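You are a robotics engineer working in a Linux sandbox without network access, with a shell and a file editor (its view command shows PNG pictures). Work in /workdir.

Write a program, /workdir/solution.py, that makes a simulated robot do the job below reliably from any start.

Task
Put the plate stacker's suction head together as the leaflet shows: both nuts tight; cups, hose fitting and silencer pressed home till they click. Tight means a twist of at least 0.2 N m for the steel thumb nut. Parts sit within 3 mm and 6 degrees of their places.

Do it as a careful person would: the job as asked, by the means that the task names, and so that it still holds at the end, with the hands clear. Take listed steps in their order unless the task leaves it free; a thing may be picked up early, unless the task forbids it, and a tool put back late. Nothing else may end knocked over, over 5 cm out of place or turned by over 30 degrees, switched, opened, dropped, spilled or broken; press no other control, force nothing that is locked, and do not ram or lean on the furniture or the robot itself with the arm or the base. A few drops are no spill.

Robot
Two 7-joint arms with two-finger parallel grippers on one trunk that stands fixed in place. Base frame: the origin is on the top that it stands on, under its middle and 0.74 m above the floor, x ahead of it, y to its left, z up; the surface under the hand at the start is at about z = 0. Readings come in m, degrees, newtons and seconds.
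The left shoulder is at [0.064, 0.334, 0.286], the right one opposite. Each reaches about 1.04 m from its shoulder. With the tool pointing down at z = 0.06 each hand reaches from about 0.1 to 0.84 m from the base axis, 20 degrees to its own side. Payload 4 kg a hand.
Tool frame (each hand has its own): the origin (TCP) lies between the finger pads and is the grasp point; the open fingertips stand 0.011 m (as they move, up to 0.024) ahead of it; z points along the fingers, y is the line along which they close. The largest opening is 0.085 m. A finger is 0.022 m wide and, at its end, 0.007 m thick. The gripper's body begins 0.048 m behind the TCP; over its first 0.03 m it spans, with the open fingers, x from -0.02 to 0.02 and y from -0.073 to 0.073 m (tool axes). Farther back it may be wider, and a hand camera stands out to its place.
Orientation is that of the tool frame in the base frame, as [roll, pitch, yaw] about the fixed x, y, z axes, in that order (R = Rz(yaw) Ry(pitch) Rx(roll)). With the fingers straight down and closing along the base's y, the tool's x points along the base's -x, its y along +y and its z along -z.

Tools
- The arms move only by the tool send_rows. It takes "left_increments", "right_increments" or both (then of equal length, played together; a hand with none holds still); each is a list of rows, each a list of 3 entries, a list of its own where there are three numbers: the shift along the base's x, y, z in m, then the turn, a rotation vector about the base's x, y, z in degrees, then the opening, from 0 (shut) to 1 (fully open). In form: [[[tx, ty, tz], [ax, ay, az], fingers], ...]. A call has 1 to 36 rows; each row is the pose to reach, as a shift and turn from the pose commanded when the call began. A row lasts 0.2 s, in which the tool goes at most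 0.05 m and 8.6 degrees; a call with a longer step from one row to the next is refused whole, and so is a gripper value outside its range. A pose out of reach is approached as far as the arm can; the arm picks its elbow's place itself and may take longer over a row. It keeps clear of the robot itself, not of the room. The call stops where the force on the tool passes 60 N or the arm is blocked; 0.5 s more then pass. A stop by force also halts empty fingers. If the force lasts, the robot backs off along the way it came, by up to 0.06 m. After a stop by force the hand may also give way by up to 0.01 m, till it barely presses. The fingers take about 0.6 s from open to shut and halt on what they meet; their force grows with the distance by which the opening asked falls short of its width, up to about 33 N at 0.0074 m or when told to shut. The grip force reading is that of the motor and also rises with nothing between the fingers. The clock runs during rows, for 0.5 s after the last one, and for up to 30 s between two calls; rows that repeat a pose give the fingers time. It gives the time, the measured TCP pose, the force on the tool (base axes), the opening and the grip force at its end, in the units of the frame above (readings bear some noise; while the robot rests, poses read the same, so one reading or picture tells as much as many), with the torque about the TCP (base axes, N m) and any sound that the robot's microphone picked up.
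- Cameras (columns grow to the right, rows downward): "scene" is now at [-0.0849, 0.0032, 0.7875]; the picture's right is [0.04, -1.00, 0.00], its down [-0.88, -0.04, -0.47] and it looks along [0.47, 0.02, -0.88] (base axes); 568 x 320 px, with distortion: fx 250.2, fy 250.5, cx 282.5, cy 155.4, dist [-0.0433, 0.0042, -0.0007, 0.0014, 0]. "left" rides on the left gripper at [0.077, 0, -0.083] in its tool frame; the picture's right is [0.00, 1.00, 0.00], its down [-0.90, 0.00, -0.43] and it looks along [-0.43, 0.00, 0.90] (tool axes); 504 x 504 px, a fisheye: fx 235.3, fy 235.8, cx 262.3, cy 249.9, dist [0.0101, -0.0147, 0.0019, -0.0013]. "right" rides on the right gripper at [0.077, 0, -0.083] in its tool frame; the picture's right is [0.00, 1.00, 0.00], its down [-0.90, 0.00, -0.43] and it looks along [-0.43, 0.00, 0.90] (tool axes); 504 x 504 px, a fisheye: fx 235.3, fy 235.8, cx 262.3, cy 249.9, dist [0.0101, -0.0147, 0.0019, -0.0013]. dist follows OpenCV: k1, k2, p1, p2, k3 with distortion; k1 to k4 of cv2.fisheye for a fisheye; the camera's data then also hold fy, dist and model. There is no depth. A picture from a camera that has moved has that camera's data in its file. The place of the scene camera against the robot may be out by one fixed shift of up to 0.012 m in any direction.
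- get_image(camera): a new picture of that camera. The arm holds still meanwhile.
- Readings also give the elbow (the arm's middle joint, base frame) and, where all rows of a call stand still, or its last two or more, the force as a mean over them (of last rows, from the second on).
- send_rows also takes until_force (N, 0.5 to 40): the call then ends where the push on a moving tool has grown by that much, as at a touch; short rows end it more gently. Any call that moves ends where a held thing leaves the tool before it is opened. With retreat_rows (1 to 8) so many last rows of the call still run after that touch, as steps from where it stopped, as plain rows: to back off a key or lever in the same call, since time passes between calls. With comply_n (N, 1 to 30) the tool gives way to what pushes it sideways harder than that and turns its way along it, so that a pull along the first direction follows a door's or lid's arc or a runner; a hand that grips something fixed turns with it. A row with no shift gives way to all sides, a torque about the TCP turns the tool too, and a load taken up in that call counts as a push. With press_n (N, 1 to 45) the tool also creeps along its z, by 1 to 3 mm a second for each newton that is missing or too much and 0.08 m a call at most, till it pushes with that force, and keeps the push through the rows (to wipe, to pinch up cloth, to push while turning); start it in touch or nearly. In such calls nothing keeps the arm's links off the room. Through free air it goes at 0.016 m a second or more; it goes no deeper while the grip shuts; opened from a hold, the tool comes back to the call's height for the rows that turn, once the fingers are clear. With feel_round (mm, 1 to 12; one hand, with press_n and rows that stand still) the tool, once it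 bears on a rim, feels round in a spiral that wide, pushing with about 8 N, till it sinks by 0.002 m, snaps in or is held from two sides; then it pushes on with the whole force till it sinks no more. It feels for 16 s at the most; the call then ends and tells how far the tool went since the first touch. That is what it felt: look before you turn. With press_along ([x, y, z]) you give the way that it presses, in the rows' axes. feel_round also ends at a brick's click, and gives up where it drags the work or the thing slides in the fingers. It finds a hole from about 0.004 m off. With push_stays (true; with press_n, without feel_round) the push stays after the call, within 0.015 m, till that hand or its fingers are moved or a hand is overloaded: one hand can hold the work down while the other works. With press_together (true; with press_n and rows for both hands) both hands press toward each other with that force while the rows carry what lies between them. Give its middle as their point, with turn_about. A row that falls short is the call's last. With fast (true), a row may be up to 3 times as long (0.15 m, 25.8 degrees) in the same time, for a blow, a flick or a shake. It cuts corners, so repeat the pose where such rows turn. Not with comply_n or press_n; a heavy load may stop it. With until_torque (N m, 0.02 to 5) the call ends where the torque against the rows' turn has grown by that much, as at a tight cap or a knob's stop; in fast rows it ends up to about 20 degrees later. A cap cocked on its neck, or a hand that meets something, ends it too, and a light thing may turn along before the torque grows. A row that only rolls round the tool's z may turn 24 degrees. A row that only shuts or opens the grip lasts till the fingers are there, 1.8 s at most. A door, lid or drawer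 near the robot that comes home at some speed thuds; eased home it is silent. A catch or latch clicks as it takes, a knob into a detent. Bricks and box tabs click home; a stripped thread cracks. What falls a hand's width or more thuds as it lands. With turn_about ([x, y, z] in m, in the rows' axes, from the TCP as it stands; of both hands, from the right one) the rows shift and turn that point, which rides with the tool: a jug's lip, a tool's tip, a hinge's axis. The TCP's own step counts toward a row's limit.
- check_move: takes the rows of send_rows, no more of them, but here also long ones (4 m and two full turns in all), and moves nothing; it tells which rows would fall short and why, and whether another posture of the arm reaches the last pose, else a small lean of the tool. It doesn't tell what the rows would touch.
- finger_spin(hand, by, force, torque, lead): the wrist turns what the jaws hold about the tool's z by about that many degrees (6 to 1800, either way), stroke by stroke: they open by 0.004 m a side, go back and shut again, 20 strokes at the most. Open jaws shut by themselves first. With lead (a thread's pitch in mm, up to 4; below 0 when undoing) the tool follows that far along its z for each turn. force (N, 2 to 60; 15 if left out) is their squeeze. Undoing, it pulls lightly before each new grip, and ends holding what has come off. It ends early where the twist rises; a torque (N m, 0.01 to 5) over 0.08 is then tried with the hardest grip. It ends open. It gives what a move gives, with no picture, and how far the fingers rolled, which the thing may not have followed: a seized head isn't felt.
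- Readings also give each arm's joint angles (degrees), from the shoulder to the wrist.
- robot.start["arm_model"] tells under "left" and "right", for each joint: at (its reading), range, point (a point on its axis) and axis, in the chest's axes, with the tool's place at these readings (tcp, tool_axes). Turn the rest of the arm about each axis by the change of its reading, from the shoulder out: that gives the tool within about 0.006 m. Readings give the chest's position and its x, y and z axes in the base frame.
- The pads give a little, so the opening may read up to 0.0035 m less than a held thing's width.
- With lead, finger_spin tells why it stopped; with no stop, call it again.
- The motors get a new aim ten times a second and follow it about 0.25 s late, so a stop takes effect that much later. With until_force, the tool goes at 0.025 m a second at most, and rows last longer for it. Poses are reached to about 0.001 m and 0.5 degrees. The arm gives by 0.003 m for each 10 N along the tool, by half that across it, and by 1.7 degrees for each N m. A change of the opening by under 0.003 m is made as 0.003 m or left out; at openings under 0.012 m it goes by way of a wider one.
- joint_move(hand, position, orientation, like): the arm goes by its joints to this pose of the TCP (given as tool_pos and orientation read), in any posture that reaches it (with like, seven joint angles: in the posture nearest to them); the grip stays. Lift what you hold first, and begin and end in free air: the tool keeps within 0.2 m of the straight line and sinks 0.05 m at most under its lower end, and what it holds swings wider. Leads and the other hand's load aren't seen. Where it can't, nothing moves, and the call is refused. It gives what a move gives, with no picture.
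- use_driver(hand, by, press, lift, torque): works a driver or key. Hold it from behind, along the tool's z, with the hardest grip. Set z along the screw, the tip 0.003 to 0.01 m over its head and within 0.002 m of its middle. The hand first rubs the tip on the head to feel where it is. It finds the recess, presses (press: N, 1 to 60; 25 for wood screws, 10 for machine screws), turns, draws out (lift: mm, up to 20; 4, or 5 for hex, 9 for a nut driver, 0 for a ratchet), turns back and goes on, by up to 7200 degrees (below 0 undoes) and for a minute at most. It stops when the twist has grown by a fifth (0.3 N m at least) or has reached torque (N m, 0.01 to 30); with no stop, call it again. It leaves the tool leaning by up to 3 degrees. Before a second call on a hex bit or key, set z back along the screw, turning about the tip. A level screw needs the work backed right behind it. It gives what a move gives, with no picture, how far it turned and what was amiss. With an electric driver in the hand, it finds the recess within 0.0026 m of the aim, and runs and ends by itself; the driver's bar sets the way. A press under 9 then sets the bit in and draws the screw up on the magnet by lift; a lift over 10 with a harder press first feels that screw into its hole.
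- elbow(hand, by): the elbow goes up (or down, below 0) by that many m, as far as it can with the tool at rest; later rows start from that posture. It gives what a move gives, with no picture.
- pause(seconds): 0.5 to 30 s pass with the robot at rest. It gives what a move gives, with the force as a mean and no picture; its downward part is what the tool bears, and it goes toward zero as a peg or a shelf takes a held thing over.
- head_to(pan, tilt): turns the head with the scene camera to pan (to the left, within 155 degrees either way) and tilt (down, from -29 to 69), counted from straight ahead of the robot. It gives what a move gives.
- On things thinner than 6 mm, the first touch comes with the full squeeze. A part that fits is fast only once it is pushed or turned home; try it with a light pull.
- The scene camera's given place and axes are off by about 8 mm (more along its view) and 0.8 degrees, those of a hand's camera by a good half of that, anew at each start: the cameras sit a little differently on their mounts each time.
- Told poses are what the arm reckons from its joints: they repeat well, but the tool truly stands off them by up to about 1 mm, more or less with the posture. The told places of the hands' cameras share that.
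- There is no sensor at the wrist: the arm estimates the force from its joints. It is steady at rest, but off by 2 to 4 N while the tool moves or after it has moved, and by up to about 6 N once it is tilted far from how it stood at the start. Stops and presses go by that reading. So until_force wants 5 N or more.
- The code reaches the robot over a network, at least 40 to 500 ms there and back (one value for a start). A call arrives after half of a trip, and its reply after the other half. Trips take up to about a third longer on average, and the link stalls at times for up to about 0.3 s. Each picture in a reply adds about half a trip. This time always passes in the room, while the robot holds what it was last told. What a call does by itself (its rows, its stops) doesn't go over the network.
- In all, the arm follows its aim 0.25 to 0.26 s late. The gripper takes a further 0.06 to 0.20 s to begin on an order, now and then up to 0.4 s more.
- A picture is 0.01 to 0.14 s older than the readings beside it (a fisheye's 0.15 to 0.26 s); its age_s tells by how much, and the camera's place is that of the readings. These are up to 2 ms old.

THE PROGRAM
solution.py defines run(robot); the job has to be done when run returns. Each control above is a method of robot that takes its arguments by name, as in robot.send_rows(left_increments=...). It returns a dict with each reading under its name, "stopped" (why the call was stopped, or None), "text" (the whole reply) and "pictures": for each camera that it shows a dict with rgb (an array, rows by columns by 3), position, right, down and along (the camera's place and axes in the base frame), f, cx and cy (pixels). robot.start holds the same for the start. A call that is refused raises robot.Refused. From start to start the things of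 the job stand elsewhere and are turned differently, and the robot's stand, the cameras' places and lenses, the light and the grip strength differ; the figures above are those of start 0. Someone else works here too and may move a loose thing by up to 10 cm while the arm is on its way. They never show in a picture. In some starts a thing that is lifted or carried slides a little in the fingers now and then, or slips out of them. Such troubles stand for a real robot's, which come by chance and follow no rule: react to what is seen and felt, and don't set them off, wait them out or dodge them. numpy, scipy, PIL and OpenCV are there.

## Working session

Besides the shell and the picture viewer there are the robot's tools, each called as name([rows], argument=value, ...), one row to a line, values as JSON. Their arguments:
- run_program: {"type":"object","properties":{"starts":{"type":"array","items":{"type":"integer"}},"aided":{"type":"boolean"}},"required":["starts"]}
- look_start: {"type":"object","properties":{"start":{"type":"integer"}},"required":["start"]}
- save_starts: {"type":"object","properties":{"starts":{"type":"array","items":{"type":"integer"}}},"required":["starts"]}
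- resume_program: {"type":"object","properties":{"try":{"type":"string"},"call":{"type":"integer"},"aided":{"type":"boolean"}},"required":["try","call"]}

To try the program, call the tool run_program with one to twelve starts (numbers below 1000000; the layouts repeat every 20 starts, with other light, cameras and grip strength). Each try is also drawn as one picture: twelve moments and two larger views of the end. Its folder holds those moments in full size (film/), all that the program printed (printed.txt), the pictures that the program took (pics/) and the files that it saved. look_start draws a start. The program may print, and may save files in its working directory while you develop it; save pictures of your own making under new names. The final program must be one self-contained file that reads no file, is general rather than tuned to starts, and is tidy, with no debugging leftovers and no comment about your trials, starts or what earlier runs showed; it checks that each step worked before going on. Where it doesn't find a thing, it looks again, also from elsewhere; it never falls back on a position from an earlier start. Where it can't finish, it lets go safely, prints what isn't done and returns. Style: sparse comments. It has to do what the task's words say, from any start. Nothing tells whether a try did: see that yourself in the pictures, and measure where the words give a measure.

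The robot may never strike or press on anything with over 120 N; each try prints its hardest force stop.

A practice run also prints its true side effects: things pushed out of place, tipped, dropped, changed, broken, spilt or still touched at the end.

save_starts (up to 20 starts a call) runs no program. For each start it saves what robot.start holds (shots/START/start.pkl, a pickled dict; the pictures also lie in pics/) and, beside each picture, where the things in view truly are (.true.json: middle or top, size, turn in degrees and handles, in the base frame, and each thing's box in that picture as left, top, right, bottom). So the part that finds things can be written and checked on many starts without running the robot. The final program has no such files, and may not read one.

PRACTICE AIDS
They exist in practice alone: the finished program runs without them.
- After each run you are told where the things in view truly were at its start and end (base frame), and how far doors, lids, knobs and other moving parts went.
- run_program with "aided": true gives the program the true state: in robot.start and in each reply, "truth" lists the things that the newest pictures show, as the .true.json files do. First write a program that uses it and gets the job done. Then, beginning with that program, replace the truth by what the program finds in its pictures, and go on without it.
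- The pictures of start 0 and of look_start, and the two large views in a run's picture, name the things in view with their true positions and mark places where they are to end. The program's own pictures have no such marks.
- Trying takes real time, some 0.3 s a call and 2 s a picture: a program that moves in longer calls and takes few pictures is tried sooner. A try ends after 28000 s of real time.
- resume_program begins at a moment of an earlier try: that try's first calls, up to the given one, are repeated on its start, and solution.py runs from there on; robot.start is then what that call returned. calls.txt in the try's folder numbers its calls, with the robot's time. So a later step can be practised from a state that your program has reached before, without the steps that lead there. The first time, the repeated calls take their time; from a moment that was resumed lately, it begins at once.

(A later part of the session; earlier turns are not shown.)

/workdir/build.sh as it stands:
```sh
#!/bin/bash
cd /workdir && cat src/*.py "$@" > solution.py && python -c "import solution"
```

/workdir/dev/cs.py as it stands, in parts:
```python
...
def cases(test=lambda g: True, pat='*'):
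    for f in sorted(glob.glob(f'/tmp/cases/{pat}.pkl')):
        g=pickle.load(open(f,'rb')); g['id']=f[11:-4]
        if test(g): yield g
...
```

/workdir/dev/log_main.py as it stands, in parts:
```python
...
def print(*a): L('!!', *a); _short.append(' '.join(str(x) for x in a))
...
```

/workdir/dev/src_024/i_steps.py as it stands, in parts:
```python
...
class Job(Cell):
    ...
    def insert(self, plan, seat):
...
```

```bash
cd /workdir && sed -n 75,100p src/e3_sight.py; cat src/e1_station.py src/f_arm.py; cat dev/plate_main.py dev/log_main.py
```

```text
        return weight / np.prod(spread) * np.exp(-0.5 * (((colour - np.float32(mean)) / np.float32(spread)) ** 2).sum(-1))

    odds = np.array([sum(density(*look) for look in LOOKS[skin]) for skin in sorted(LOOKS)], np.float32)
    odds /= odds.sum(0) + 0.02
    mixed = odds.copy()
    for skin, look, share in MAY_SHOW:
        mixed[skin] += share * odds[look]
    return mixed[:SHADE]


def appraise(view, shapes, keen=False):
    """Notes in the view how much each pixel speaks for each skin and against what the shapes would show there.

    A keen look also notices steel on steel tops, but shadows there with it.
    """
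    view.depth, skin, level = backdrop(view, shapes)
    table = (skin == TABLE) & (view.depth < 0.6)
    odds = skin_odds(view, table if table.sum() > 500 else skin < PAPER)
    near = {s: grown(skin == s, 7 if s == OTHER else 2) for s in PASSES_FOR}
    passes = np.zeros(odds.shape, bool)
    for s, mask in near.items():
        passes[PASSES_FOR[s]] |= mask
    passes[[STEEL, DARK, PLEATS]] |= near[BLUE] & near[TABLE]
    bare = bare_tops(view, (level > 0) & np.isin(skin, (STEEL, DARK)) & ~near[OTHER] & keen)
    expected = np.where(passes, odds, 0).max(0) * np.nan_to_num(bare, nan=1)
    odds[[STEEL, DARK, PLEATS]] *= 1 - 0.7 * np.nan_to_num(bare) ** 2


# ---------------------------------------------------------------- finding the station

def rough_station(view):
    """Matches the blue plate, the grey bar on it and the table around it in a top view of the scene picture."""
    cell = 0.004
    x, y = np.meshgrid(np.arange(-0.1, 0.8, cell), np.arange(-0.8, 0.8, cell), indexing='ij')
    layers = []
    for z in (0.008, BAR_TOP):
        rgb = sample(view.rgb, view.project(np.stack([x, y, np.full_like(x, z)], -1))) + 8
        layers.append(np.log(rgb[..., 2] / rgb[..., 0]))
    table = np.median(layers[0][(np.abs(x - 0.25) < 0.2) & (np.abs(y) < 0.35)])
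    low, high = (layer - table for layer in layers)
    blue, plain, grey = low > 0.8, np.abs(low) < 0.12, (high > 0.15) & (high < 0.7)
    u, v = np.meshgrid(np.arange(-50, 51) * cell, np.arange(-50, 51) * cell, indexing='ij')
    best, found = 1.6, None
    for yaw in range(-30, 31, 2):
        a, b, _ = np.moveaxis(np.stack([u, v, 0 * u], -1) @ about_z(yaw), -1, 0)
        zones = ((blue, (a > -0.052) & (a < -0.032) & (np.abs(b) < 0.15)),
                 (grey, (np.abs(a) < 0.03) & (np.abs(b) < 0.135)),
                 (plain, ((a > -0.075) & (a < -0.056) & (np.abs(b) < 0.15))
                  | ((np.abs(a + 0.01) < 0.05) & (np.abs(np.abs(b) - 0.165) < 0.012))))
        shares = [cv2.filter2D(mask.astype(np.float32), -1, np.float32(zone / zone.sum())) for mask, zone in zones]
        score = np.where(shares[0] > 0.4, sum(shares), 0)
        i = np.unravel_index(score.argmax(), score.shape)
        if score[i] > best:
            best, found = score[i], Pose((x[i], y[i], 0), about_z(yaw))
    return found


def match_outline(view, pose, outline, shifts, yaws):
    """The pose, among shifted and turned ones, whose outline lies on the strongest edges."""
    points, tangents = outline
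    best, found = -1.0, pose
    for yaw in yaws:
        turned = Pose(pose.p, about_z(yaw) @ pose.R)
        world = turned(points)
        _, normal = view.normals(world, tangents @ turned.R.T)
        uv = view.project(world + shifts[:, None])
        change = np.linalg.norm(sample(view.rgb, uv + 1.5 * normal) - sample(view.rgb, uv - 1.5 * normal), axis=-1)
        score = (np.minimum(change, 50) * view.inside(uv)).mean(1)
        if score.max() > best:
            best, found = score.max(), turned.shifted(shifts[score.argmax()])
    return found


def grid(reach, step, heights=(0.0,)):
    side = np.arange(-reach, reach + step / 2, step)
    return np.array(list(itertools.product(side, side, heights)))


def station_edges(view, pose, outline, shapes=()):
    points, tangents = outline
    seen = view.in_sight(pose(points), [s.placed(pose) for s in FIXTURES] + list(shapes))
    return points[seen], tangents[seen]


def fit_mount(views, mount, station):
    """The camera's pose on the hand and the bar's pose that agree best with all views."""
    outline = bar_outline()
    bar = match_outline(views[0], station, outline, grid(0.045, 0.0018), np.arange(-4, 4.1, 1))
    loose = []
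    for view in views:
        rough = match_outline(view, bar, outline, grid(0.015, 0.0015, (-0.006, -0.002, 0.002, 0.006)), (-1, 0, 1))
        visible = station_edges(view, rough, outline)
        v, _ = fit_edges([view], lambda v, i: (rough.nudged(v), view.cam), lambda v, i: visible, np.zeros(6),
                         [0.01] * 3 + [0.02] * 3, (4, 3, 2))
        loose.append(rough.nudged(v))

    def place(v, i):
        tool = views[i].tool.shifted(v[10 + 3 * i:13 + 3 * i])
        return Pose(bar.p + v[6:9], turn(v[9] * EZ) @ bar.R), tool * mount.nudged(v)

    def disagreement(v):
        corners = np.array([(x, y, BAR_TOP) for x in (-0.03, 0.03) for y in (-0.1, 0.1)])
        gaps = [cam.local(pose(corners)) - view.cam.local(seen(corners))
                for (pose, cam), view, seen in zip((place(v, i) for i in range(len(views))), views, loose)]
        return np.r_[np.ravel(gaps) / 0.0005, (v - prior) / spread]

    spread = np.array([0.006] * 3 + [0.012] * 3 + [0.02, 0.02, 0.0007, 0.1] + [0.0002] * 3 * len(views))
    prior = np.zeros(len(spread))
    prior[8] = -bar.p[2]
    v = least_squares(disagreement, prior, x_scale=spread, loss='soft_l1').x
    visible = [station_edges(view, seen, outline) for view, seen in zip(views, loose)]
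    v, share = fit_edges(views, place, lambda v, i: visible[i], v, spread, (2.5, 1.5, 1.5), prior)
    return mount.nudged(v), place(v, 0)[0], share


# ---------------------------------------------------------------- one arm

class Arm:
    """Poses are in the frame of the measured station; bias leads from the arm's own readings to it.

    held is the part in the hand, with its pose in the tool's frame.
    """

    def __init__(self, robot, side):
        self.robot, self.side = robot, side
        self.chain = Chain(robot.start['arm_model'][side], np.array(robot.start['chest position']))
        self.outward = np.sign(self.chain.foot[1]) * self.chain.signs[0]
        self.bias = np.zeros(3)
        self.read(robot.start)
        self.aim, self.grip = self.told, 1.0
        self.mount = Pose(CAMERA_AT, (self.told.inv() * camera_pose(robot.start['pictures'][side])).R)
        self.held, self.parked, self.snapped = None, False, False

    def read(self, reply):
        def of(name):
            return reply[f'{self.side}_{name}']
        self.reply = reply
        self.told = Pose(of('tool_pos'), Rotation.from_euler('xyz', of('orientation'), degrees=True).as_matrix())
        self.q = np.radians(of('joint angles'))
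        self.width = of('grip_width')

    @property
    def pose(self):
        return self.told.shifted(self.bias)

    @property
    def goal(self):
        return self.aim.shifted(self.bias)

    def call(self, control, aim, **arguments):
        try:
            reply = getattr(self.robot, control)(**arguments)
        except self.robot.Refused as refusal:
            raise Refusal(f'{control} was refused: {refusal}') from None
        self.read(reply)
        self.parked = False
        self.snapped |= 'snap' in str(reply.get('heard'))
        astray = aim is None or reply['stopped'] or any('out of reach' in key for key in reply)
        self.aim = self.told if astray else aim
        if self.held and (self.width < 0.004 or 'left the tool' in str(reply['stopped'])):
            self.held = None
            raise Trouble('it slipped out of the fingers')
        return reply

    def rows(self, goal, step):
        shift, twist = goal.p - self.goal.p, np.degrees(rotvec(goal.R @ self.aim.R.T))
        n = int(np.clip(np.ceil(max(np.linalg.norm(shift) / step, np.linalg.norm(twist) / 6)), 1, 30))
        return [[(shift * k / n).tolist(), (twist * k / n).tolist(), self.grip] for k in range(1, n + 1)]

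    def line(self, goal, step=0.025, hold=0, **options):
        rows = self.rows(goal, step)
        aim = None if 'press_n' in options else goal.shifted(-self.bias)
        return self.call('send_rows', aim, **{f'{self.side}_increments': rows + rows[-1:] * hold}, **options)

    def descend(self, goal, force=8, step=0.003):
        """Goes on till it bears on something; returns how far above the goal that was."""
        self.line(goal, step, until_force=force)
        return self.pose.p[2] - goal.p[2]

    def press(self, force):
        return self.line(self.goal, hold=4, press_n=force, press_along=[0, 0, -1])

    def rise(self, height):
        return self.line(self.goal.shifted(height * EZ), 0.012)

    def set_width(self, width):
        self.grip = float(np.clip(width / 0.085, 0, 1))
        return self.line(self.goal)

    def swing(self, q):
        pose = self.chain.pose(q)
        orientation = Rotation.from_matrix(pose.R).as_euler('xyz', degrees=True)
        return self.call('joint_move', pose, hand=self.side, position=pose.p.tolist(), orientation=orientation.tolist(),
                         like=np.degrees(q).tolist())

    def column(self):
        return rod(self.chain.foot * (1, 1, 0), self.chain.foot + 0.175 * EZ, 0.047, pad=0.004)

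    def upright(self):
        """The room that the upper arm takes when it is parked."""
        return rod(self.chain.foot + 0.1 * EZ, self.chain.foot + 0.56 * EZ, 0.062)

    def shapes(self):
        points = self.chain.forward(self.q[None])[0][0]
        return [self.column(), rod(points[1], points[3], 0.058), rod(points[3], points[5], 0.055),
                rod(points[5], self.pose((0, 0, -0.1)), 0.048), block((-40, 100), (-75, 75), (-170, 24)).placed(self.pose)]

    def spheres(self, width=None):
        points, radii = gripper_spheres(self.width if width is None else width)
        extra = self.held.surface(0.012) if self.held else np.zeros((0, 3))
        return np.vstack([points, extra]), np.r_[radii, np.zeros(len(extra))]


CAP = 2200
TRIES = 12
_S['tail'] = 1
SALT = 3
_grip = Job.grip
def _grip2(job, plan, kind):
    _grip(job, plan, kind)
    rng, arm = _S['rng'], plan.arm
    if _S['drop'] > 0:
        _S['drop'] -= 1
        u = rng.uniform(0.1, 1.0)
        if not job.other(arm).parked: job.park(job.other(arm))
        way = [arm.q] + job.waypoints(arm, plan.place.q)
        s = min(u, 1) * (len(way) - 1); i = min(int(s), len(way) - 2)
        try: job.follow(arm, way[i] + (s - i) * (way[i + 1] - way[i]))
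        except Trouble:
            if not arm.held: raise
        L('## DROP', kind.name, round(u, 2), mm(arm.pose.p - job.station.p))
        arm.held = None; _S['looks'] = 0
        arm.set_width(arm.width + 0.012 + 2 * kind.give); arm.set_width(0)
        raise Trouble('it slipped out of the fingers')
Job.grip = _grip2
_fit3 = Job.fit
def _fit4(job, seat):
    if 'rng' not in _S: _S['rng'] = np.random.default_rng([SALT, int(abs(job.station.p.sum()) * 1e7)])
    _S['drop'] = 3 * (seat.kind is PLATE)
    _S['looks'] = 0
    try: _fit3(job, seat)
    except (Trouble, _GiveUp) as t:
        L('## FAILED', seat.kind.name); _S.setdefault('lost', []).append((seat.kind.name, _S['drop']))
        raise Trouble('DEV lost')
Job.fit = _fit4
_scan = Job.scan
def _scan2(job, *a, **k):
    if job.failed:
        _S['looks'] += 1
        if _S['looks'] > 8: raise _GiveUp()
    return _scan(job, *a, **k)
Job.scan = _scan2
class _GiveUp(BaseException): pass
del SEATS[10:]
_run3 = run
def run(robot):
    _run3(robot); _b.print('lost', _S.get('lost'))


NAMES = {'hose fitting': FITTING, 'dust filter': FILTER, 'guide bush': BUSH, 'plunger stem': STEM, 'steel thumb nut': NUT, 'suction cup': CUP, 'keeper plate': PLATE, 'silencer': SILENCER}
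import time as _t, pickle as _p, builtins as _b, traceback as _tb
_log = []
def L(*a): _log.append(' '.join(str(x) for x in a))
def print(*a): L('!!', *a); _short.append(' '.join(str(x) for x in a))
_short = []
def mm(v): return np.round(np.asarray(v) * 1e3, 1).tolist()
_S = dict(n=0, truth=None, pics=0, keep=[])
def _wrap(owner, name, after):
    f = owner[name] if isinstance(owner, dict) else getattr(owner, name)
    def g(*a, **k):
        r = f(*a, **k); after(r, *a, **k); return r
    if isinstance(owner, dict): owner[name] = g
    else: setattr(owner, name, g)
def _call(r, arm, control, aim, **k):
    _S['n'] += 1
    extra = {x: str(r[x])[-150:].split('; the commanded')[0].replace('the force on the tool changed by as much as was asked', 'F') if x != 'stopped' else str(r[x]).split('; the commanded')[0].replace('the force on the tool changed by as much as was asked', 'F')[:200] for x in r if not x.startswith(('stops so', 'stopped ', 'left_', 'right_', 'chest', 'head')) and x not in ('pictures', 'truth', 'text', 't') and 'joints allow' not in x and r[x]}
    opts = {x: v for x, v in k.items() if x not in ('hand', 'position', 'orientation', 'like', 'press_along') and 'increments' not in x}
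    if control != 'joint_move' or extra:
        L(f"  c{_S['n']} t{r['t']:.0f} {arm.side[0]} {control[:9]} {opts or ''} p{mm(arm.pose.p - _S['job'].station.p) if _S['job'].station else ''} F{np.round(r[arm.side + '_wrist_force']).tolist()} w{arm.width * 1e3:.1f}", extra or '')
_wrap(Arm, 'call', _call)
class _Cap(BaseException): pass
CAP = 3000
_acall = Arm.call
def _acall2(arm, control, aim, **k):
    if arm.reply['t'] > CAP: raise _Cap()
    try: return _acall(arm, control, aim, **k)
    except Refusal as e:
        L('  refused', arm.side, str(e)[:230], np.degrees(arm.q).round().tolist(), np.round(k.get('like', [])).tolist()); raise
Arm.call = _acall2
def _near(kind, p):
    t = [x for x in _S['truth'] or [] if NAMES.get(x['name']) is kind]
    if not t: return ''
    x = min(t, key=lambda x: np.linalg.norm(p - x['centre']))
    return f"truth-belief {mm(x['centre'] - p)} tilt {x['tilt']}"
def _look(v, job, arm):
    L(f"  c{_S['n']} pic {_S['pics']} {arm.side}")
    if arm.held:
        p = Part(arm.held.kind, arm.pose * arm.held.pose); L('   in hand', _near(p.kind, p.middle))
    _S['keep'].append(dict(picture=_S['picture'], truth=_S['truth'], pic=_S['pics'], cam=(v.cam.p, v.cam.R), tool=(v.tool.p, v.tool.R), width=v.width,
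        robot=[(s.pose.p, s.pose.R, s.half, s.round) for s in v.robot], held=arm.held and (arm.held.kind.name, arm.held.pose.p, arm.held.pose.R),
        station=job.station and (job.station.p, job.station.R), seat=_S.get('seat'), leaflet=[(s.pose.p, s.pose.R, s.half) for s in job.leaflet], mishaps=len(job.failed), n=_S['n'], parts=[(p.kind.name, p.pose.p, p.pose.R, p.fixed) for p in job.parts]))
_wrap(Cell, 'look', _look)
_wrap(globals(), 'measure', lambda r, views, part, *a: L('   measured', part.kind.name, mm(part.middle - _S['job'].station.p), 'tilt', round(angle(part.pose.axis, EZ)), 'share', round(r, 2), 'askew' * bool(part.askew), _near(part.kind, part.middle)))
_wrap(Planner, 'best', lambda r, planner, seat: L('   plan', r and f"{r.arm.side} {r.aim} tilt {angle(r.grasp.tool.axis, -EZ):.0f} short {r.grasp.short * 1e3:.1f} low {r.grasp.low * 1e3:.1f} open {r.pick.opening * 1e3:.0f} cost {r.cost:.1f}" + (f' onward {r.onward:.1f} to {mm(r.place.part.p - planner.cell.station.p)} {r.place.part.axis.round(1)}' if r.aim != 'seat' else '')))
_wrap(globals(), 'bar_offset', lambda r, *a: np.abs(r).max() > 0.001 and L('   bar offset', mm(r)))
def _shows(r, view, part, shapes):
    t = Part(part.kind, part.pose); share = refine([view], t, shapes, np.r_[0.0007, 0.0007, 0.002, np.radians([1, 1, 0.3])], (2.5, 1.5))
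    if r or abs(part.middle[2] - 0.0385) > 0.001: L('   shows', r, round(share, 2), mm(t.middle - part.middle), _near(part.kind, part.middle))
_wrap(globals(), 'shows_at', _shows)
_wrap(Cell, 'examine', lambda r, job, s: L('   examined', s.kind.name, mm(s.middle - job.station.p), '->', r and (r.kind.name, mm(r.middle - job.station.p), 'tilt', round(angle(r.pose.axis, EZ)), 'askew' * bool(r.askew)), _near((r or s).kind, (r or s).middle)))
_wrap(Cell, 'scan', lambda r, job, kind, p, *a: L('   scanned', mm(p - job.station.p), [(q.kind.name[-4:], np.round(mm(q.middle - job.station.p)).tolist()) for q in job.loose(kind)]))
_wrap(Job, 'lower', lambda r, *a: L('   left', mm(r)))
_wrap(Job, 'survey', lambda r, job: L('station', mm(job.station.p), [mm(a.bias) for a in job.arms], collections.Counter(p.kind.name for p in job.parts)))
_fit = Job.fit
def _fit2(job, seat):
    _S['seat'] = SEATS.index(seat); L('==', seat.kind.name, mm(seat.pose.p), 'cpu', round(_t.process_time())); return _fit(job, seat)
Job.fit = _fit2
_init = Job.__init__
def _init2(job, robot):
    _S['job'] = job; _init(job, robot)
Job.__init__ = _init2
_run = run
def run(robot):
    class Proxy:
        def __getattr__(s, k): return getattr(robot, k)
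        def get_image(s, camera):
            r = robot.get_image(camera=camera); _S['n'] += 1; _S['pics'] += 1
            _S['truth'], _S['picture'] = r.get('truth'), r['pictures'][camera]; return r
    t = _t.time()
    try: _run(Proxy())
    except _Cap: print('DEV TIME CAP')
    except Exception: print(_tb.format_exc())
    finally:
        open('log.txt', 'w').write('\n'.join(_log) + '\n')
        for k in _S['keep']: k['picture'] = {a: b for a, b in k['picture'].items()}
        _p.dump(_S['keep'], open('keep.pkl', 'wb'))
        _b.print('\n'.join(_short[-_S.get('tail', 8):]), '| t', round(max(a.reply['t'] for a in _S['job'].arms)), 'calls', _S['n'], 'real', round(_t.time() - t), 'cpu', round(_t.process_time()))
```

```bash
cd /workdir && cat dev/cases2.py dev/t_ex4.py dev/t_ex6.py dev/kp.py dev/cs.py dev/brief.py; ls runs/024_start301; cat src/c_shapes.py | sed -n 60,161p
```

```text
"""Cases from the real examinations of a run."""
import sys,glob,re; sys.path.insert(0,'/workdir/dev')
from kp import *
i=0
for f in sorted(glob.glob(f'/workdir/runs/{sys.argv[1]}_start*/keep.pkl')):
    run=f.split('/')[-2]; ks=keep(run); pics=[]
    for l in open(f.replace('keep.pkl','log.txt')):
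        m=re.match(r'  c\d+ pic (\d+)',l)
        if m: pics.append(int(m[1]))
        m=re.match(r'   examined ([a-z ]+) (\[.*?\]) -> (.*)',l)
        if not m: continue
        ch=pics[-3:]; k=ks[ch[0]]; st=Pose(*k['station']); v=view_of(k); s=np.array(eval(m[2]))*MM+st.p
        T=[t for n in ch for t in ks[n]['truth'] or [] if K.get(t['name'].replace('steel ','')) in ALIKE[K[m[1]]] and not any(fx and np.linalg.norm(Pose(p,R)(K[nm].length/2*EZ)-t['centre'])<0.004 for nm,p,R,fx in k['parts'])]
        t=min(T,key=lambda t:np.linalg.norm(t['centre']-s),default=None)
        if t is None or np.linalg.norm(t['centre']-s)>0.035: g=dict(run=run,name=m[1],c=s,tilt=-1,phantom=True)
        else: g=dict(run=run,name=t['name'].replace('steel ',''),c=np.array(t['centre']),tilt=t['tilt'],phantom=False)
        g.update(local=st.local(g['c']),plain=False,ks=[ks[n] for n in ch],pics=ch,said=m[3]); pickle.dump(g,open(f'/tmp/cases/{sys.argv[1]}_{i:03d}.pkl','wb'))
        r=re.search(r"\('([a-z ]+)', (\[.*?\]), 'tilt', (\d+)",m[3])
        ok=(not r) if g['phantom'] else bool(r) and r[1]==g['name'] and np.linalg.norm(np.array(eval(r[2]))*MM+st.p-g['c'])<0.0025 and abs(int(r[3])-g['tilt'])<9
        if not ok: print(i,run,ch,'PHANTOM' if g['phantom'] else '',g['name'],g['tilt'],np.round(g['local']*1e3),'|',m[3][:130].replace('truth-belief','T'))
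        i+=1
    del ks
print(i)
import sys; sys.path.insert(0,'/workdir/dev')
from cs import *
import solution as S
ims=[]
for id in sys.argv[1:]:
    g=pickle.load(open(f'/tmp/cases/{id}.pkl','rb')); kind=K[g['name']]; job,views=setup(g)
    if kind is PLATE: job.shadow=[]
    fx=job.scenery(job.loose()); others=job.loose(); views=views[:3]
    for v in views: appraise(v,fx,True)
    s=Part(kind,Pose(g['c']+(0.002,-0.002,0)-kind.length/2*EZ)); kinds=[k for k in ALIKE[kind] if k is kind or sum(p.kind is k and p.fixed for p in job.parts)<STOCK[k]]
    H=[]; _r=S.refine
    def rf(vs,p,shapes,*a):
        r=_r(vs,p,shapes,*a); taken={v:covered(v,others) for v in views}
        col=support(vs,p.kind,p.pose,np.zeros((1,3)),taken)[0]; gap=clearance(shapes,p.surface(0.004)[None])[0]
        H.append((col*r**1.5*np.exp(min(gap+.0015,0)/.006),p,r,col,col/sum(len(paint(v,p.kind,p.pose)[0]) for v in vs),gap)); return r
    S.refine=rf; scrutinise(views,s,kinds,fx,others); S.refine=_r
    print(id,g['name'],round(g['tilt']),g['pics'],[(p.kind.name,np.round(job.station.local(p.middle)*1e3).tolist()) for p in others if np.linalg.norm(p.middle-g['c'])<0.08]); H.sort(key=lambda h:-h[0])
    near=min((h for h in H if h[1].kind is kind),key=lambda h: np.linalg.norm(h[1].middle-g['c'])*1e3+abs(angle(h[1].pose.axis,EZ)-g['tilt'])/4)
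    for m,p,r,col,mean,gap in H[:2]+[near]: print('   ',p.kind.name,'askew' if p.askew else '',round(angle(p.pose.axis,EZ)),np.round((p.middle-g['c'])*1e3,1),'share %.2f col %.0f mean %.2f gap %.1f'%(r,col,mean,gap*1e3))
    sc=1 if kind is PLATE else 3
    ims+=[cut(overlay(v,[H[0][1]],sc),v,g['c'],sc,130) for v in views]+[np.zeros((260,260,3),np.uint8)]*(3-len(views))
save(ims,6)
import sys; sys.path.insert(0,'/workdir/dev')
from cs import *
for id in sys.argv[1:]:
    g=pickle.load(open(f'/tmp/cases/{id}.pkl','rb')); kind=K[g['name']]; job,views=setup(g)
    fx=job.scenery(job.loose()); others=job.loose(); views=views[:3]
    for v in views: appraise(v,fx,True)
    s=Part(kind,Pose(g['c']+(0.002,-0.002,0)-kind.length/2*EZ)); p=scrutinise(views,s,[kind],fx,others)
    print(id,g['name'],g['tilt'],p and (round(angle(p.pose.axis,EZ)),np.round((p.middle-g['c'])*1e3,1),p.askew))
    if p:
        job.parts.append(p); seat=next(s for s in SEATS if s.kind is kind); pl=Planner(job,p).best(seat); print('   plan',pl and (pl.aim,round(pl.cost,1)))
import sys; sys.path.insert(0,'/workdir/dev')
from fake import *
K={k.name:k for k in (FILTER,BUSH,STEM,NUT,CUP,FITTING,SILENCER,PLATE)}
def keep(run): return {k['pic']:k for k in pickle.load(open(f'/workdir/runs/{run}/keep.pkl','rb'))}
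def view_of(k):
    w=View(k['picture'],Pose(*k['cam']),Pose(*k['tool']),k['width'],[Shape(Pose(p,R),h,round=r) for p,R,h,r in k['robot']]); w.raw=k['picture']['rgb']; w.truth=k['truth']; return w
def leaflet_of(run,c):
    import os
    f=f'/tmp/cases/leaflet_{run}.p'
    if not os.path.exists(f):
        ks=keep(run); lf=find_leaflet([appraise(view_of(ks[n]),c.fixtures) for n in [n for n in sorted(ks) if n>=10 and not ks[n]['held']][:30]],c.station); pickle.dump((lf.p,lf.R),open(f,'wb'))
    return leaflet_shapes(Pose(*pickle.load(open(f,'rb'))))
def job_of(run,k):
    c=Job(Fake(int(run.split('start')[1])%20)); c.set_station(Pose(*k['station'])); c.leaflet=[Shape(Pose(p,R),h,PAPER,pad=0.006) for p,R,h in k['leaflet']] if 'leaflet' in k else leaflet_of(run,c)
    if (k.get('seat') or 0)<9: c.shadow=[PLATE_SHADOW.placed(c.station)]
    for n,p,R,f in k['parts']:
        c.parts.append(Part(K[n],Pose(p,R))); c.parts[-1].fixed=f
    for a in c.arms:
        a.q=np.radians([85*np.sign(a.chain.foot[1])*a.chain.signs[0],0,0,100,0,80,0]); a.told=a.aim=a.chain.pose(a.q); a.parked=True
    return c
def overlay(w,parts,scale=1,colour=(0,255,0),im=None,shapes=()):
    im=cv2.resize(np.ascontiguousarray(w.raw),None,fx=scale,fy=scale,interpolation=cv2.INTER_CUBIC) if im is None else im
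    for p in parts:
        pts,_=part_edges(w,p.kind,p.pose,shapes)
        for u in w.project(p.pose(pts)): cv2.circle(im,tuple(int(a) for a in (u+.5)*scale),1,colour,-1)
    return im
def cut(im,w,point,scale,half):
    u=((w.project(point)+.5)*scale).astype(int); im=np.pad(im,((half,half),(half,half),(0,0))); return im[u[1]:u[1]+2*half,u[0]:u[0]+2*half][::-1,::-1]
def save(ims,cols):
    from PIL import Image
    ims=list(ims); ims+=[ims[0]*0]*(-len(ims)%cols)
    Image.fromarray(np.vstack([np.hstack(ims[i:i+cols]) for i in range(0,len(ims),cols)])).save('/tmp/m.png')
import sys,glob; sys.path.insert(0,'/workdir/dev')
from kp import *
def cases(test=lambda g: True, pat='*'):
    for f in sorted(glob.glob(f'/tmp/cases/{pat}.pkl')):
        g=pickle.load(open(f,'rb')); g['id']=f[11:-4]
        if test(g): yield g
def setup(g):
    k=g['ks'][0]; job=job_of(g['run'],k); job.parts=[p for p in job.parts if p.fixed and np.linalg.norm(p.middle-g['c'])>0.008 or not p.fixed and np.linalg.norm(p.middle-g['c'])>0.03]
    return job,[view_of(k) for k in g['ks']]
import sys,re
f=sys.argv[1]; a=sys.argv[2] if len(sys.argv)>2 else 'station'; n=int(sys.argv[3]) if len(sys.argv)>3 else 400
L=open(f'/workdir/runs/{f}/log.txt').read().split('\n'); i=next(k for k,l in enumerate(L) if re.search(a,l)); out=[]; last=''
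for l in L[i:]:
    if re.match(r'  c\d+ t\d+ . send_rows  p.* w[\d.]+ $',l) or ' pic ' in l: continue
    if "'until_force': 10" in l and 'stopped' not in l: continue
    if l.startswith('   plan') and l[:32]==last: continue
    if l.startswith('   plan'): last=l[:32]
    if l.startswith('=='): last=''
    l=l.replace('truth-belief','T').replace('send_rows ','').replace("'stopped': ",'').replace(' (right hand)','').replace(' (left hand)','').replace('stopped in ','').replace(', ',' ').replace('.0 ',' ').replace('.0]',']').replace("'",'')
    out.append(l[:170].strip())
print('\n'.join(out[:n]))
calls.txt
film
film.png
keep.pkl
log.txt
pics
printed.txt
solution.py


def clearance(shapes, points, radii=0.0, enough=0.03):
    """Least gap between the shapes and each set of spheres; points has the shape (sets, spheres, 3)."""
    radii = np.broadcast_to(radii, points.shape[:-1])
    gaps = np.full(points.shape[:-1], enough)
    low, high = points.min((0, 1)), points.max((0, 1))
    for shape in shapes:
        reach = np.abs(shape.pose.R) @ shape.half + shape.pad + enough
        a, b = shape.pose.p - reach, shape.pose.p + reach
        if (a > high + radii.max()).any() or (b < low - radii.max()).any():
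            continue
        near = (points[..., 2] - radii < b[2]) & (points[..., 1] + radii > a[1]) & (points[..., 1] - radii < b[1])
        gaps[near] = np.minimum(gaps[near], shape.distance(points[near]) - radii[near])
    return gaps.min(-1)


def fingertip(width):
    """How far the fingertips stand ahead of the TCP."""
    return np.sqrt(0.0575 ** 2 - (width / 2 - 0.0057) ** 2) - 0.033


def gripper_shapes(width):
    """The pads first, then the linkage and the palm, in tool axes."""
    h, tip = width / 2 / MM, fingertip(width) / MM
    swing = 0.8 * (1 - h / 42.5) - 0.13
    crank = (30.6 + 31.8 * np.cos(swing), -83 + 31.8 * np.sin(swing))
    pads = [block((-11, 11), (h, h + 7), (tip - 38, tip)), block((-9, 9), (h + 7, h + 12.5), (tip - 38, tip - 6))]
    links = [block((-14, 14), (h + 1, h + 16), (tip - 52, tip - 38))]
    knee = (h + 25.5, tip - 50.5)
    for a, b, wide in (((13.2, -77), (h + 7.5, tip - 44), 19.5), (crank, knee, 18), ((h + 9, tip - 41), knee, 14)):
        a, b = np.array([0, *a]) * MM, np.array([0, *b]) * MM
        along = unit(b - a)
        pose = Pose((a + b) / 2, np.column_stack([EX, np.cross(along, EX), along]))
        links.append(Shape(pose, [wide * MM, 0.0065, np.linalg.norm(b - a) / 2 + 0.004]))
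    half_turn = Pose(R=about_z(180))
    return (pads + [s.placed(half_turn) for s in pads],
            links + [s.placed(half_turn) for s in links] + [block((-20, 20), (-25, 25), (-100, -48))])


@functools.lru_cache(64)
def gripper_spheres(width):
    pads, links = gripper_shapes(width)
    groups = [(s.surface(0.0056), 0.0) for s in pads] + [(s.surface(0.014), 0.002) for s in links]
    groups += [([(0, y, -0.082) for y in (-0.028, 0.028)], 0.022),
               (circle((0, 0, -0.086), 0.053, 24)[0], 0.002), (circle((0, 0, -0.103), 0.037, 10)[0], 0.017),
               ([(0, 0, -0.138)], 0.054), ([(0, 0, z) for z in np.arange(-0.17, -0.31, -0.022)], 0.044),
               ([(0.084, 0, -0.1)], 0.028), ([(0.053, 0, -0.112)], 0.02),
               ([(0.056, y, -0.158) for y in (-0.03, 0, 0.03)], 0.027)]
    return np.vstack([g for g, _ in groups]), np.concatenate([np.full(len(g), r) for g, r in groups])


def limb_spheres(points):
    """Spheres along the upper arm and the forearm, from joint points of shape (n, 8, 3)."""
    upper, fore = np.linspace(0.35, 1, 8)[:, None], np.linspace(0.1, 1, 9)[:, None]
    centres = [points[:, 1:2] * (1 - upper) + points[:, 3:4] * upper, points[:, 3:4] * (1 - fore) + points[:, 5:6] * fore]
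    return np.concatenate(centres, 1), np.r_[np.full(8, 0.06), np.linspace(0.06, 0.05, 9)]


POST = [rod((0, 0, 0), (0, 0, 0.09), 0.055, pad=0.003), block((-130, 66), (-28, 28), (88, 107), pad=0.004),
        rod((0, 0, 0.1), (-0.11, 0, 0.8), 0.03, pad=0.01)]
BEHIND_POST = block((-900, -100), (-1, 1), (0, 1200))
UNSEEN = [block((-2000, 2000), (-2000, 2000), (-100, 120)), block((400, 2000), (-2000, 2000), (0, 230)),
          block((650, 2000), (-2000, 2000), (0, 2000))]

# The station in its own frame: the origin is on the table under the middle of the manifold bar.
BAR_TOP = 0.052
PLATE_SEAT = 0.067
PLATE_TOP = 0.073
STUD_TOP = 0.0855
BORES = [(x, y) for x in (0.017, -0.017) for y in (0.036, -0.036)]
STUDS = [(0.0, 0.078), (0.0, -0.078)]
AIR_IN, EXHAUST = (0.0, 0.119), (0.0, -0.119)
PLATE_REST = Pose((0.1, 0.26, 0.012), about_z(90))
STEM_RACK = [(0.004, 0.217 + 0.042 * k, 0.006) for k in range(4)]
TABLE_TOP = block((-350, 435), (-610, 610), (-100, 0), TABLE)
PLATE_SHADOW = block((68, 132), (200, 320), (-1, 0.1), STEEL)
FIXTURES = [
    TABLE_TOP,
    block((-400, 480), (620, 2000), (-100, 10)),
    block((475, 600), (-2000, 2000), (-100, 1500)),
    block((-52, 52), (-150, 150), (0, 8), BLUE),
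    block((-32, 32), (-135, 135), (8, 52), STEEL),
    block((-64, 24), (196, 364), (0, 32), STEEL), block((-64, 24), (184, 376), (0, 4), STEEL),
    block((-64, 24), (-364, -196), (0, 20), STEEL), block((-64, 24), (-376, -184), (0, 4), STEEL),
    block((68, 132), (200, 208), (0, 12), STEEL), block((68, 132), (312, 320), (0, 12), STEEL),
    block((90, 110), (208, 312), (0, 4), STEEL),
    block((-32, -14), (99, 135), (51, 52.1)), block((-32, -14), (-135, -99), (51, 52.1)),
    *[block((-44, 44), (y - 14, y + 14), (8, 38), BLUE) for y in (-99, 99)],
    *[rod((-0.049, y, 0.023), (0.049, y, 0.023), 0.005, STEEL) for y in (-0.099, 0.099)],
    *[rod((x, y, BAR_TOP), (x, y, top), r, STEEL) for x, y in STUDS for top, r in ((PLATE_SEAT, 0.008), (STUD_TOP, 0.004))],
    *[rod((x, y, 0.028), (x, y, BAR_TOP + 0.0002), radius, HOLE)
      for places, radius in (([(0, 0)], 0.0115), (BORES, 0.0085), ([AIR_IN, EXHAUST], 0.0053)) for x, y in places],
    *[rod((-0.044, y, 0.006), (-0.044, y, 0.0322), 0.0085, HOLE) for _, y, _ in STEM_RACK],
]


def leaflet_shapes(pose, spare=0.0):
    """The leaflet and the stand behind it; pose is the middle of its lower edge."""
    face = pose * Pose(R=turn(np.radians(30) * EY))
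    half = 210 + spare / MM
    return [block((0, 150), (-half, half), (0, 300), PAPER, 0.006 + spare).placed(face)]
```

```bash
cd /workdir && ls /tmp/cases | wc -l; for s in 301 319; do echo "#### $s"; python dev/brief.py 024_start$s '== keeper' 400 | grep -v '^c[0-9]* t[0-9]* . {until_force: 8}' | cut -c1-150 | head -70; done
```

```text
372
#### 301
== keeper plate [0 0 67] cpu 123
plan left seat tilt 0 short 0 low 1 open 70 cost 0.2
measured keeper plate [100.5 259.6 15.2] tilt 0 share 0.84  T [-0.2 0.7 -0.2] tilt 0
## DROP keeper plate 0.78 [69.4 104.8 144.8]
c398 t772 l  p[69.5 105 145] F[2 1 0] w68.4 {heard: thud}
!! keeper plate: it slipped out of the fingers
scanned [69.8 105.2 0] [(late [105 102 3])]
examined keeper plate [104.7 101.5 2.8] -> (keeper plate [104.7 101.5 2.8] tilt 0 ) T [-0.4 -0.2 0.2] tilt 0
measured keeper plate [104.4 101.3 3] tilt 0 share 0.86  T [-0.1 0 -0] tilt 0
## DROP keeper plate 0.39 [105.5 99 165.6]
c423 t824 l  p[104.4 99.2 165.6] F[1 0 1] w68 {heard: thud}
!! keeper plate: it slipped out of the fingers
scanned [104.4 99.3 0] [(late [105 98 3])]
examined keeper plate [105.6 98.7 3.1] -> (keeper plate [105.6 98.7 3.1] tilt 0 ) T [-1.3 0.7 -0.1] tilt 0
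plan left drag tilt 0 short 0 low 0 open 0 cost 0.2 onward 20 to [91.4 84.6 0.1] [-0.  0.  1.]
measured keeper plate [104.2 98.4 3.3] tilt 0 share 0.9  T [0.1 0.9 -0.3] tilt 0
plan left seat tilt 0 short 0 low 1 open 60 cost 1.6
measured keeper plate [104.2 98.4 3] tilt 0 share 0.91  T [0.1 1 -0] tilt 0
## DROP keeper plate 0.33 [106.2 95.7 149.3]
c449 t892 l  p[106.1 95.7 149.2] F[1 0 -1] w68.4 {heard: thud}
!! keeper plate: it slipped out of the fingers
scanned [106.1 95.7 0] [(late [109 98 3])]
examined keeper plate [109.5 97.2 3] -> (keeper plate [109.5 97.2 3] tilt 0 ) T [-0.2 1.1 -0] tilt 0
plan left drag tilt 0 short 0 low 0 open 0 cost 0.2 onward 20 to [92.1 87.2 0] [-0.  0.  1.]
measured keeper plate [110 97.6 3.4] tilt 0 share 0.91  T [-0.7 0.8 -0.4] tilt 0
c468 t938 l {until_force: 25} p[94.1 87.3 29.7] F[3 1 4] w0
scanned [92.7 87.6 0] [(late [94 89 3])]
examined keeper plate [94.6 87.6 3.3] -> (keeper plate [94.6 87.6 3.3] tilt 0 ) T [-1.3 0.8 -0.3] tilt 0
measured keeper plate [94.4 88.5 3.1] tilt 0 share 0.87  T [-1.1 -0.2 -0.1] tilt 0
c487 t992 l {until_force: 25} p[89.2 70 29.5] F[0 3 4] w0
scanned [89.2 69.2 0] [(late [90 67 3])]
examined keeper plate [89.3 67.4 3.1] -> (keeper plate [89.3 67.4 3.1] tilt 1 ) T [0 2 -0.1] tilt 0
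plan right drag tilt 0 short 0 low 0 open 0 cost 0.2 onward 20 to [94.5 86.7 0.1] [-0.  0.  1.]
measured keeper plate [90 69 4.2] tilt 0 share 0.77  T [-0.7 0.4 -1.2] tilt 0
c510 t1044 r {until_force: 25} p[96.2 88.3 29.8] F[1 -0 5] w0
scanned [95.1 88.3 0] [(late [94 88 3])]
examined keeper plate [94.3 88.5 2.8] -> (keeper plate [94.3 88.5 2.8] tilt 0 ) T [0 -1.1 0.2] tilt 0
measured keeper plate [94.4 87.3 3.2] tilt 0 share 0.89  T [-0.1 0.1 -0.2] tilt 0
c528 t1088 r {until_force: 25} p[89.6 68.9 30.1] F[1 2 3] w0
scanned [89.2 68 0] [(late [88 69 3])]
examined keeper plate [88.4 69.8 2.9] -> (keeper plate [88.4 69.8 2.9] tilt 1 ) T [0.9 -0.4 0.1] tilt 0
measured keeper plate [88.5 69 2.6] tilt 1 share 0.88  T [0.8 0.4 0.4] tilt 0
c546 t1128 r {until_force: 25} p[93.6 87.7 29.9] F[0 -0 6] w0
scanned [93.7 88.3 0] [(late [94 86 3])]
examined keeper plate [93.6 86.7 2.9] -> (keeper plate [93.6 86.7 2.9] tilt 0 ) T [0.7 -0.3 0.1] tilt 0
measured keeper plate [94.1 86.4 3] tilt 0 share 0.92  T [0.2 -0 0] tilt 0
c564 t1170 r {until_force: 25} p[89.4 68 29.8] F[3 1 5] w0
scanned [88.9 67.1 0] [(late [89 69 3])]
examined keeper plate [89.4 68.6 3.1] -> (keeper plate [89.4 68.7 3] tilt 1 ) T [-0.1 -0.3 -0] tilt 0
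measured keeper plate [89.4 68.4 3.1] tilt 0 share 0.82  T [-0.1 0 -0.1] tilt 0
c582 t1209 r {until_force: 25} p[94.8 87.6 29.9] F[0 -2 5] w0
scanned [94.6 87.7 0] [(late [96 87 3])]
examined keeper plate [94.9 87.2 3.2] -> (keeper plate [94.9 87.2 3.2] tilt 0 ) T [0.4 -0.8 -0.2] tilt 0
measured keeper plate [95.1 86.1 2.9] tilt 0 share 0.91  T [0.2 0.3 0.1] tilt 0
c600 t1251 r {until_force: 25} p[90.3 67.9 30] F[1 2 5] w0
## FAILED keeper plate
!! Stopped: DEV lost.
!! Not done: keeper plate.

#### 319
== keeper plate [0 0 67] cpu 68
plan left seat tilt 0 short 0 low 1 open 70 cost 0.2
measured keeper plate [100.1 259.9 15.3] tilt 0 share 0.98  T [0 -0.1 -0.3] tilt 0
## DROP keeper plate 0.37 [100.5 258.7 121.1]
c244 t528 l  p[101 258.5 121.2] F[-1 -2 -2] w68.1 {heard: thud}
!! keeper plate: it slipped out of the fingers
scanned [100.9 258.6 0] [(late [103 260 15])]
examined keeper plate [102.6 260.8 15] -> (keeper plate [102.6 260.8 15] tilt 0 ) T [-0.5 0.1 -0] tilt 0
measured keeper plate [102.3 260.3 15] tilt 0 share 0.95  T [-0.2 0.5 0] tilt 0
## DROP keeper plate 0.78 [68.7 103.7 144.9]
c267 t589 l  p[68.9 103.9 145.4] F[-0 0 -0] w68.1 {heard: thud}
!! keeper plate: it slipped out of the fingers
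scanned [68.9 103.9 0] [(late [101 85 3])]
examined keeper plate [99.9 84.9 2.9] -> (keeper plate [99.9 84.9 2.9] tilt 0 ) T [0.3 -0 0.1] tilt 0
plan right drag tilt 0 short 0 low 0 open 0 cost 0.2 onward 20 to [94.7 65.6 -0.1] [-0. -0.  1.]
measured keeper plate [100.7 85.1 3.3] tilt 0 share 0.9  T [-0.5 -0.3 -0.3] tilt 0
c291 t650 r {until_force: 25} p[97.3 67.2 30.6] F[0 2 5] w0
scanned [95.5 65.8 0] [(late [97 68 3])]
examined keeper plate [97 68.2 3.1] -> (keeper plate [97 68.2 3.1] tilt 1 ) T [0.2 -0.4 -0.1] tilt 0
measured keeper plate [97.2 67.2 3.2] tilt 1 share 0.87  T [-0.1 0.7 -0.2] tilt 0
c309 t698 r {until_force: 25} p[97.4 86.2 30.4] F[-1 -1 7] w0
scanned [97.2 87.2 0] [(late [97 85 3])]
examined keeper plate [96.6 85.9 2.8] -> (keeper plate [96.6 85.9 2.9] tilt 0 ) T [-0.5 -0.1 0.1] tilt 0
measured keeper plate [96.3 86.3 3] tilt 0 share 0.91  T [-0.1 -0.4 -0] tilt 0
c329 t750 r {until_force: 25} p[97.3 67.6 30.5] F[-1 0 5] w0
scanned [96.3 66.3 0] [(late [97 69 3])]
examined keeper plate [97.8 68.3 3.1] -> (keeper plate [97.8 68.3 3.1] tilt 0 ) T [-0.7 -0.5 -0.1] tilt 0
measured keeper plate [97.3 68.1 3] tilt 0 share 0.9  T [-0.2 -0.3 0] tilt 0
c347 t798 r {until_force: 25} p[97.1 88.2 30.5] F[0 -1 5] w0
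scanned [97.3 88.1 0] [(late [97 89 3])]
examined keeper plate [96.9 88.6 3.1] -> (keeper plate [96.9 88.6 3.1] tilt 0 ) T [0.2 -0.7 -0.1] tilt 0
measured keeper plate [96.9 87.8 3.1] tilt 0 share 0.9  T [0.2 0 -0.1] tilt 0
c366 t846 r {until_force: 25} p[98 69.7 30.5] F[-0 2 5] w0
scanned [96.9 67.8 0] [(late [97 68 3])]
examined keeper plate [98.1 69.8 2.9] -> (keeper plate [98.1 69.9 3] tilt 0 ) T [0 -0 0] tilt 0
measured keeper plate [97.8 69.7 2.9] tilt 0 share 0.82  T [0.3 0.2 0.1] tilt 0
c384 t892 r {until_force: 25} p[98.1 89 30.4] F[0 -1 6] w0
scanned [97.8 89.7 0] [(late [98 90 3])]
examined keeper plate [97.9 90.2 3.2] -> (keeper plate [97.9 90.2 3.2] tilt 0 ) T [0.2 -0.3 -0.2] tilt 0
plan left drag tilt 0 short 0 low 0 open 0 cost 0.2 onward 20 to [97.9 70.2 0.2] [ 0. -0.  1.]
measured keeper plate [97.9 89.6 3] tilt 0 share 0.92  T [0.2 0.3 0] tilt 0
c407 t957 l {until_force: 25} p[97.8 70.4 30.2] F[-1 2 5] w0
scanned [97.9 69.6 0] [(late [98 71 3])]
examined keeper plate [97.9 70 3.1] -> (keeper plate [97.9 70.1 3.3] tilt 0 ) T [0.2 -0.3 -0.3] tilt 0
plan right drag tilt 0 short 0 low 0 open 0 cost 0.2 onward 20 to [97.9 90.1 0.3] [-0. -0.  1.]
measured keeper plate [97.6 70.5 3] tilt 1 share 0.9  T [0.5 -0.6 0] tilt 0
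c429 t1020 r {until_force: 25} p[97.7 89.6 30.4] F[-1 -1 6] w0
## FAILED keeper plate
!! Stopped: DEV lost.
!! Not done: keeper plate.
```

```bash
cd /workdir && ./build.sh && ls /tmp/cases | grep -c ^024; python - <<'E'
import sys; sys.path.insert(0,'/workdir/dev')
from cs import *
for g in cases(lambda g: True,'024*'):
    print(g['id'],g['run'][-3:],g['pics'],g['name'][:6],'PH' if g['phantom'] else '',round(g['tilt']),np.round(g['local']*1e3),g['said'][:50])
E
```

```text
0
```

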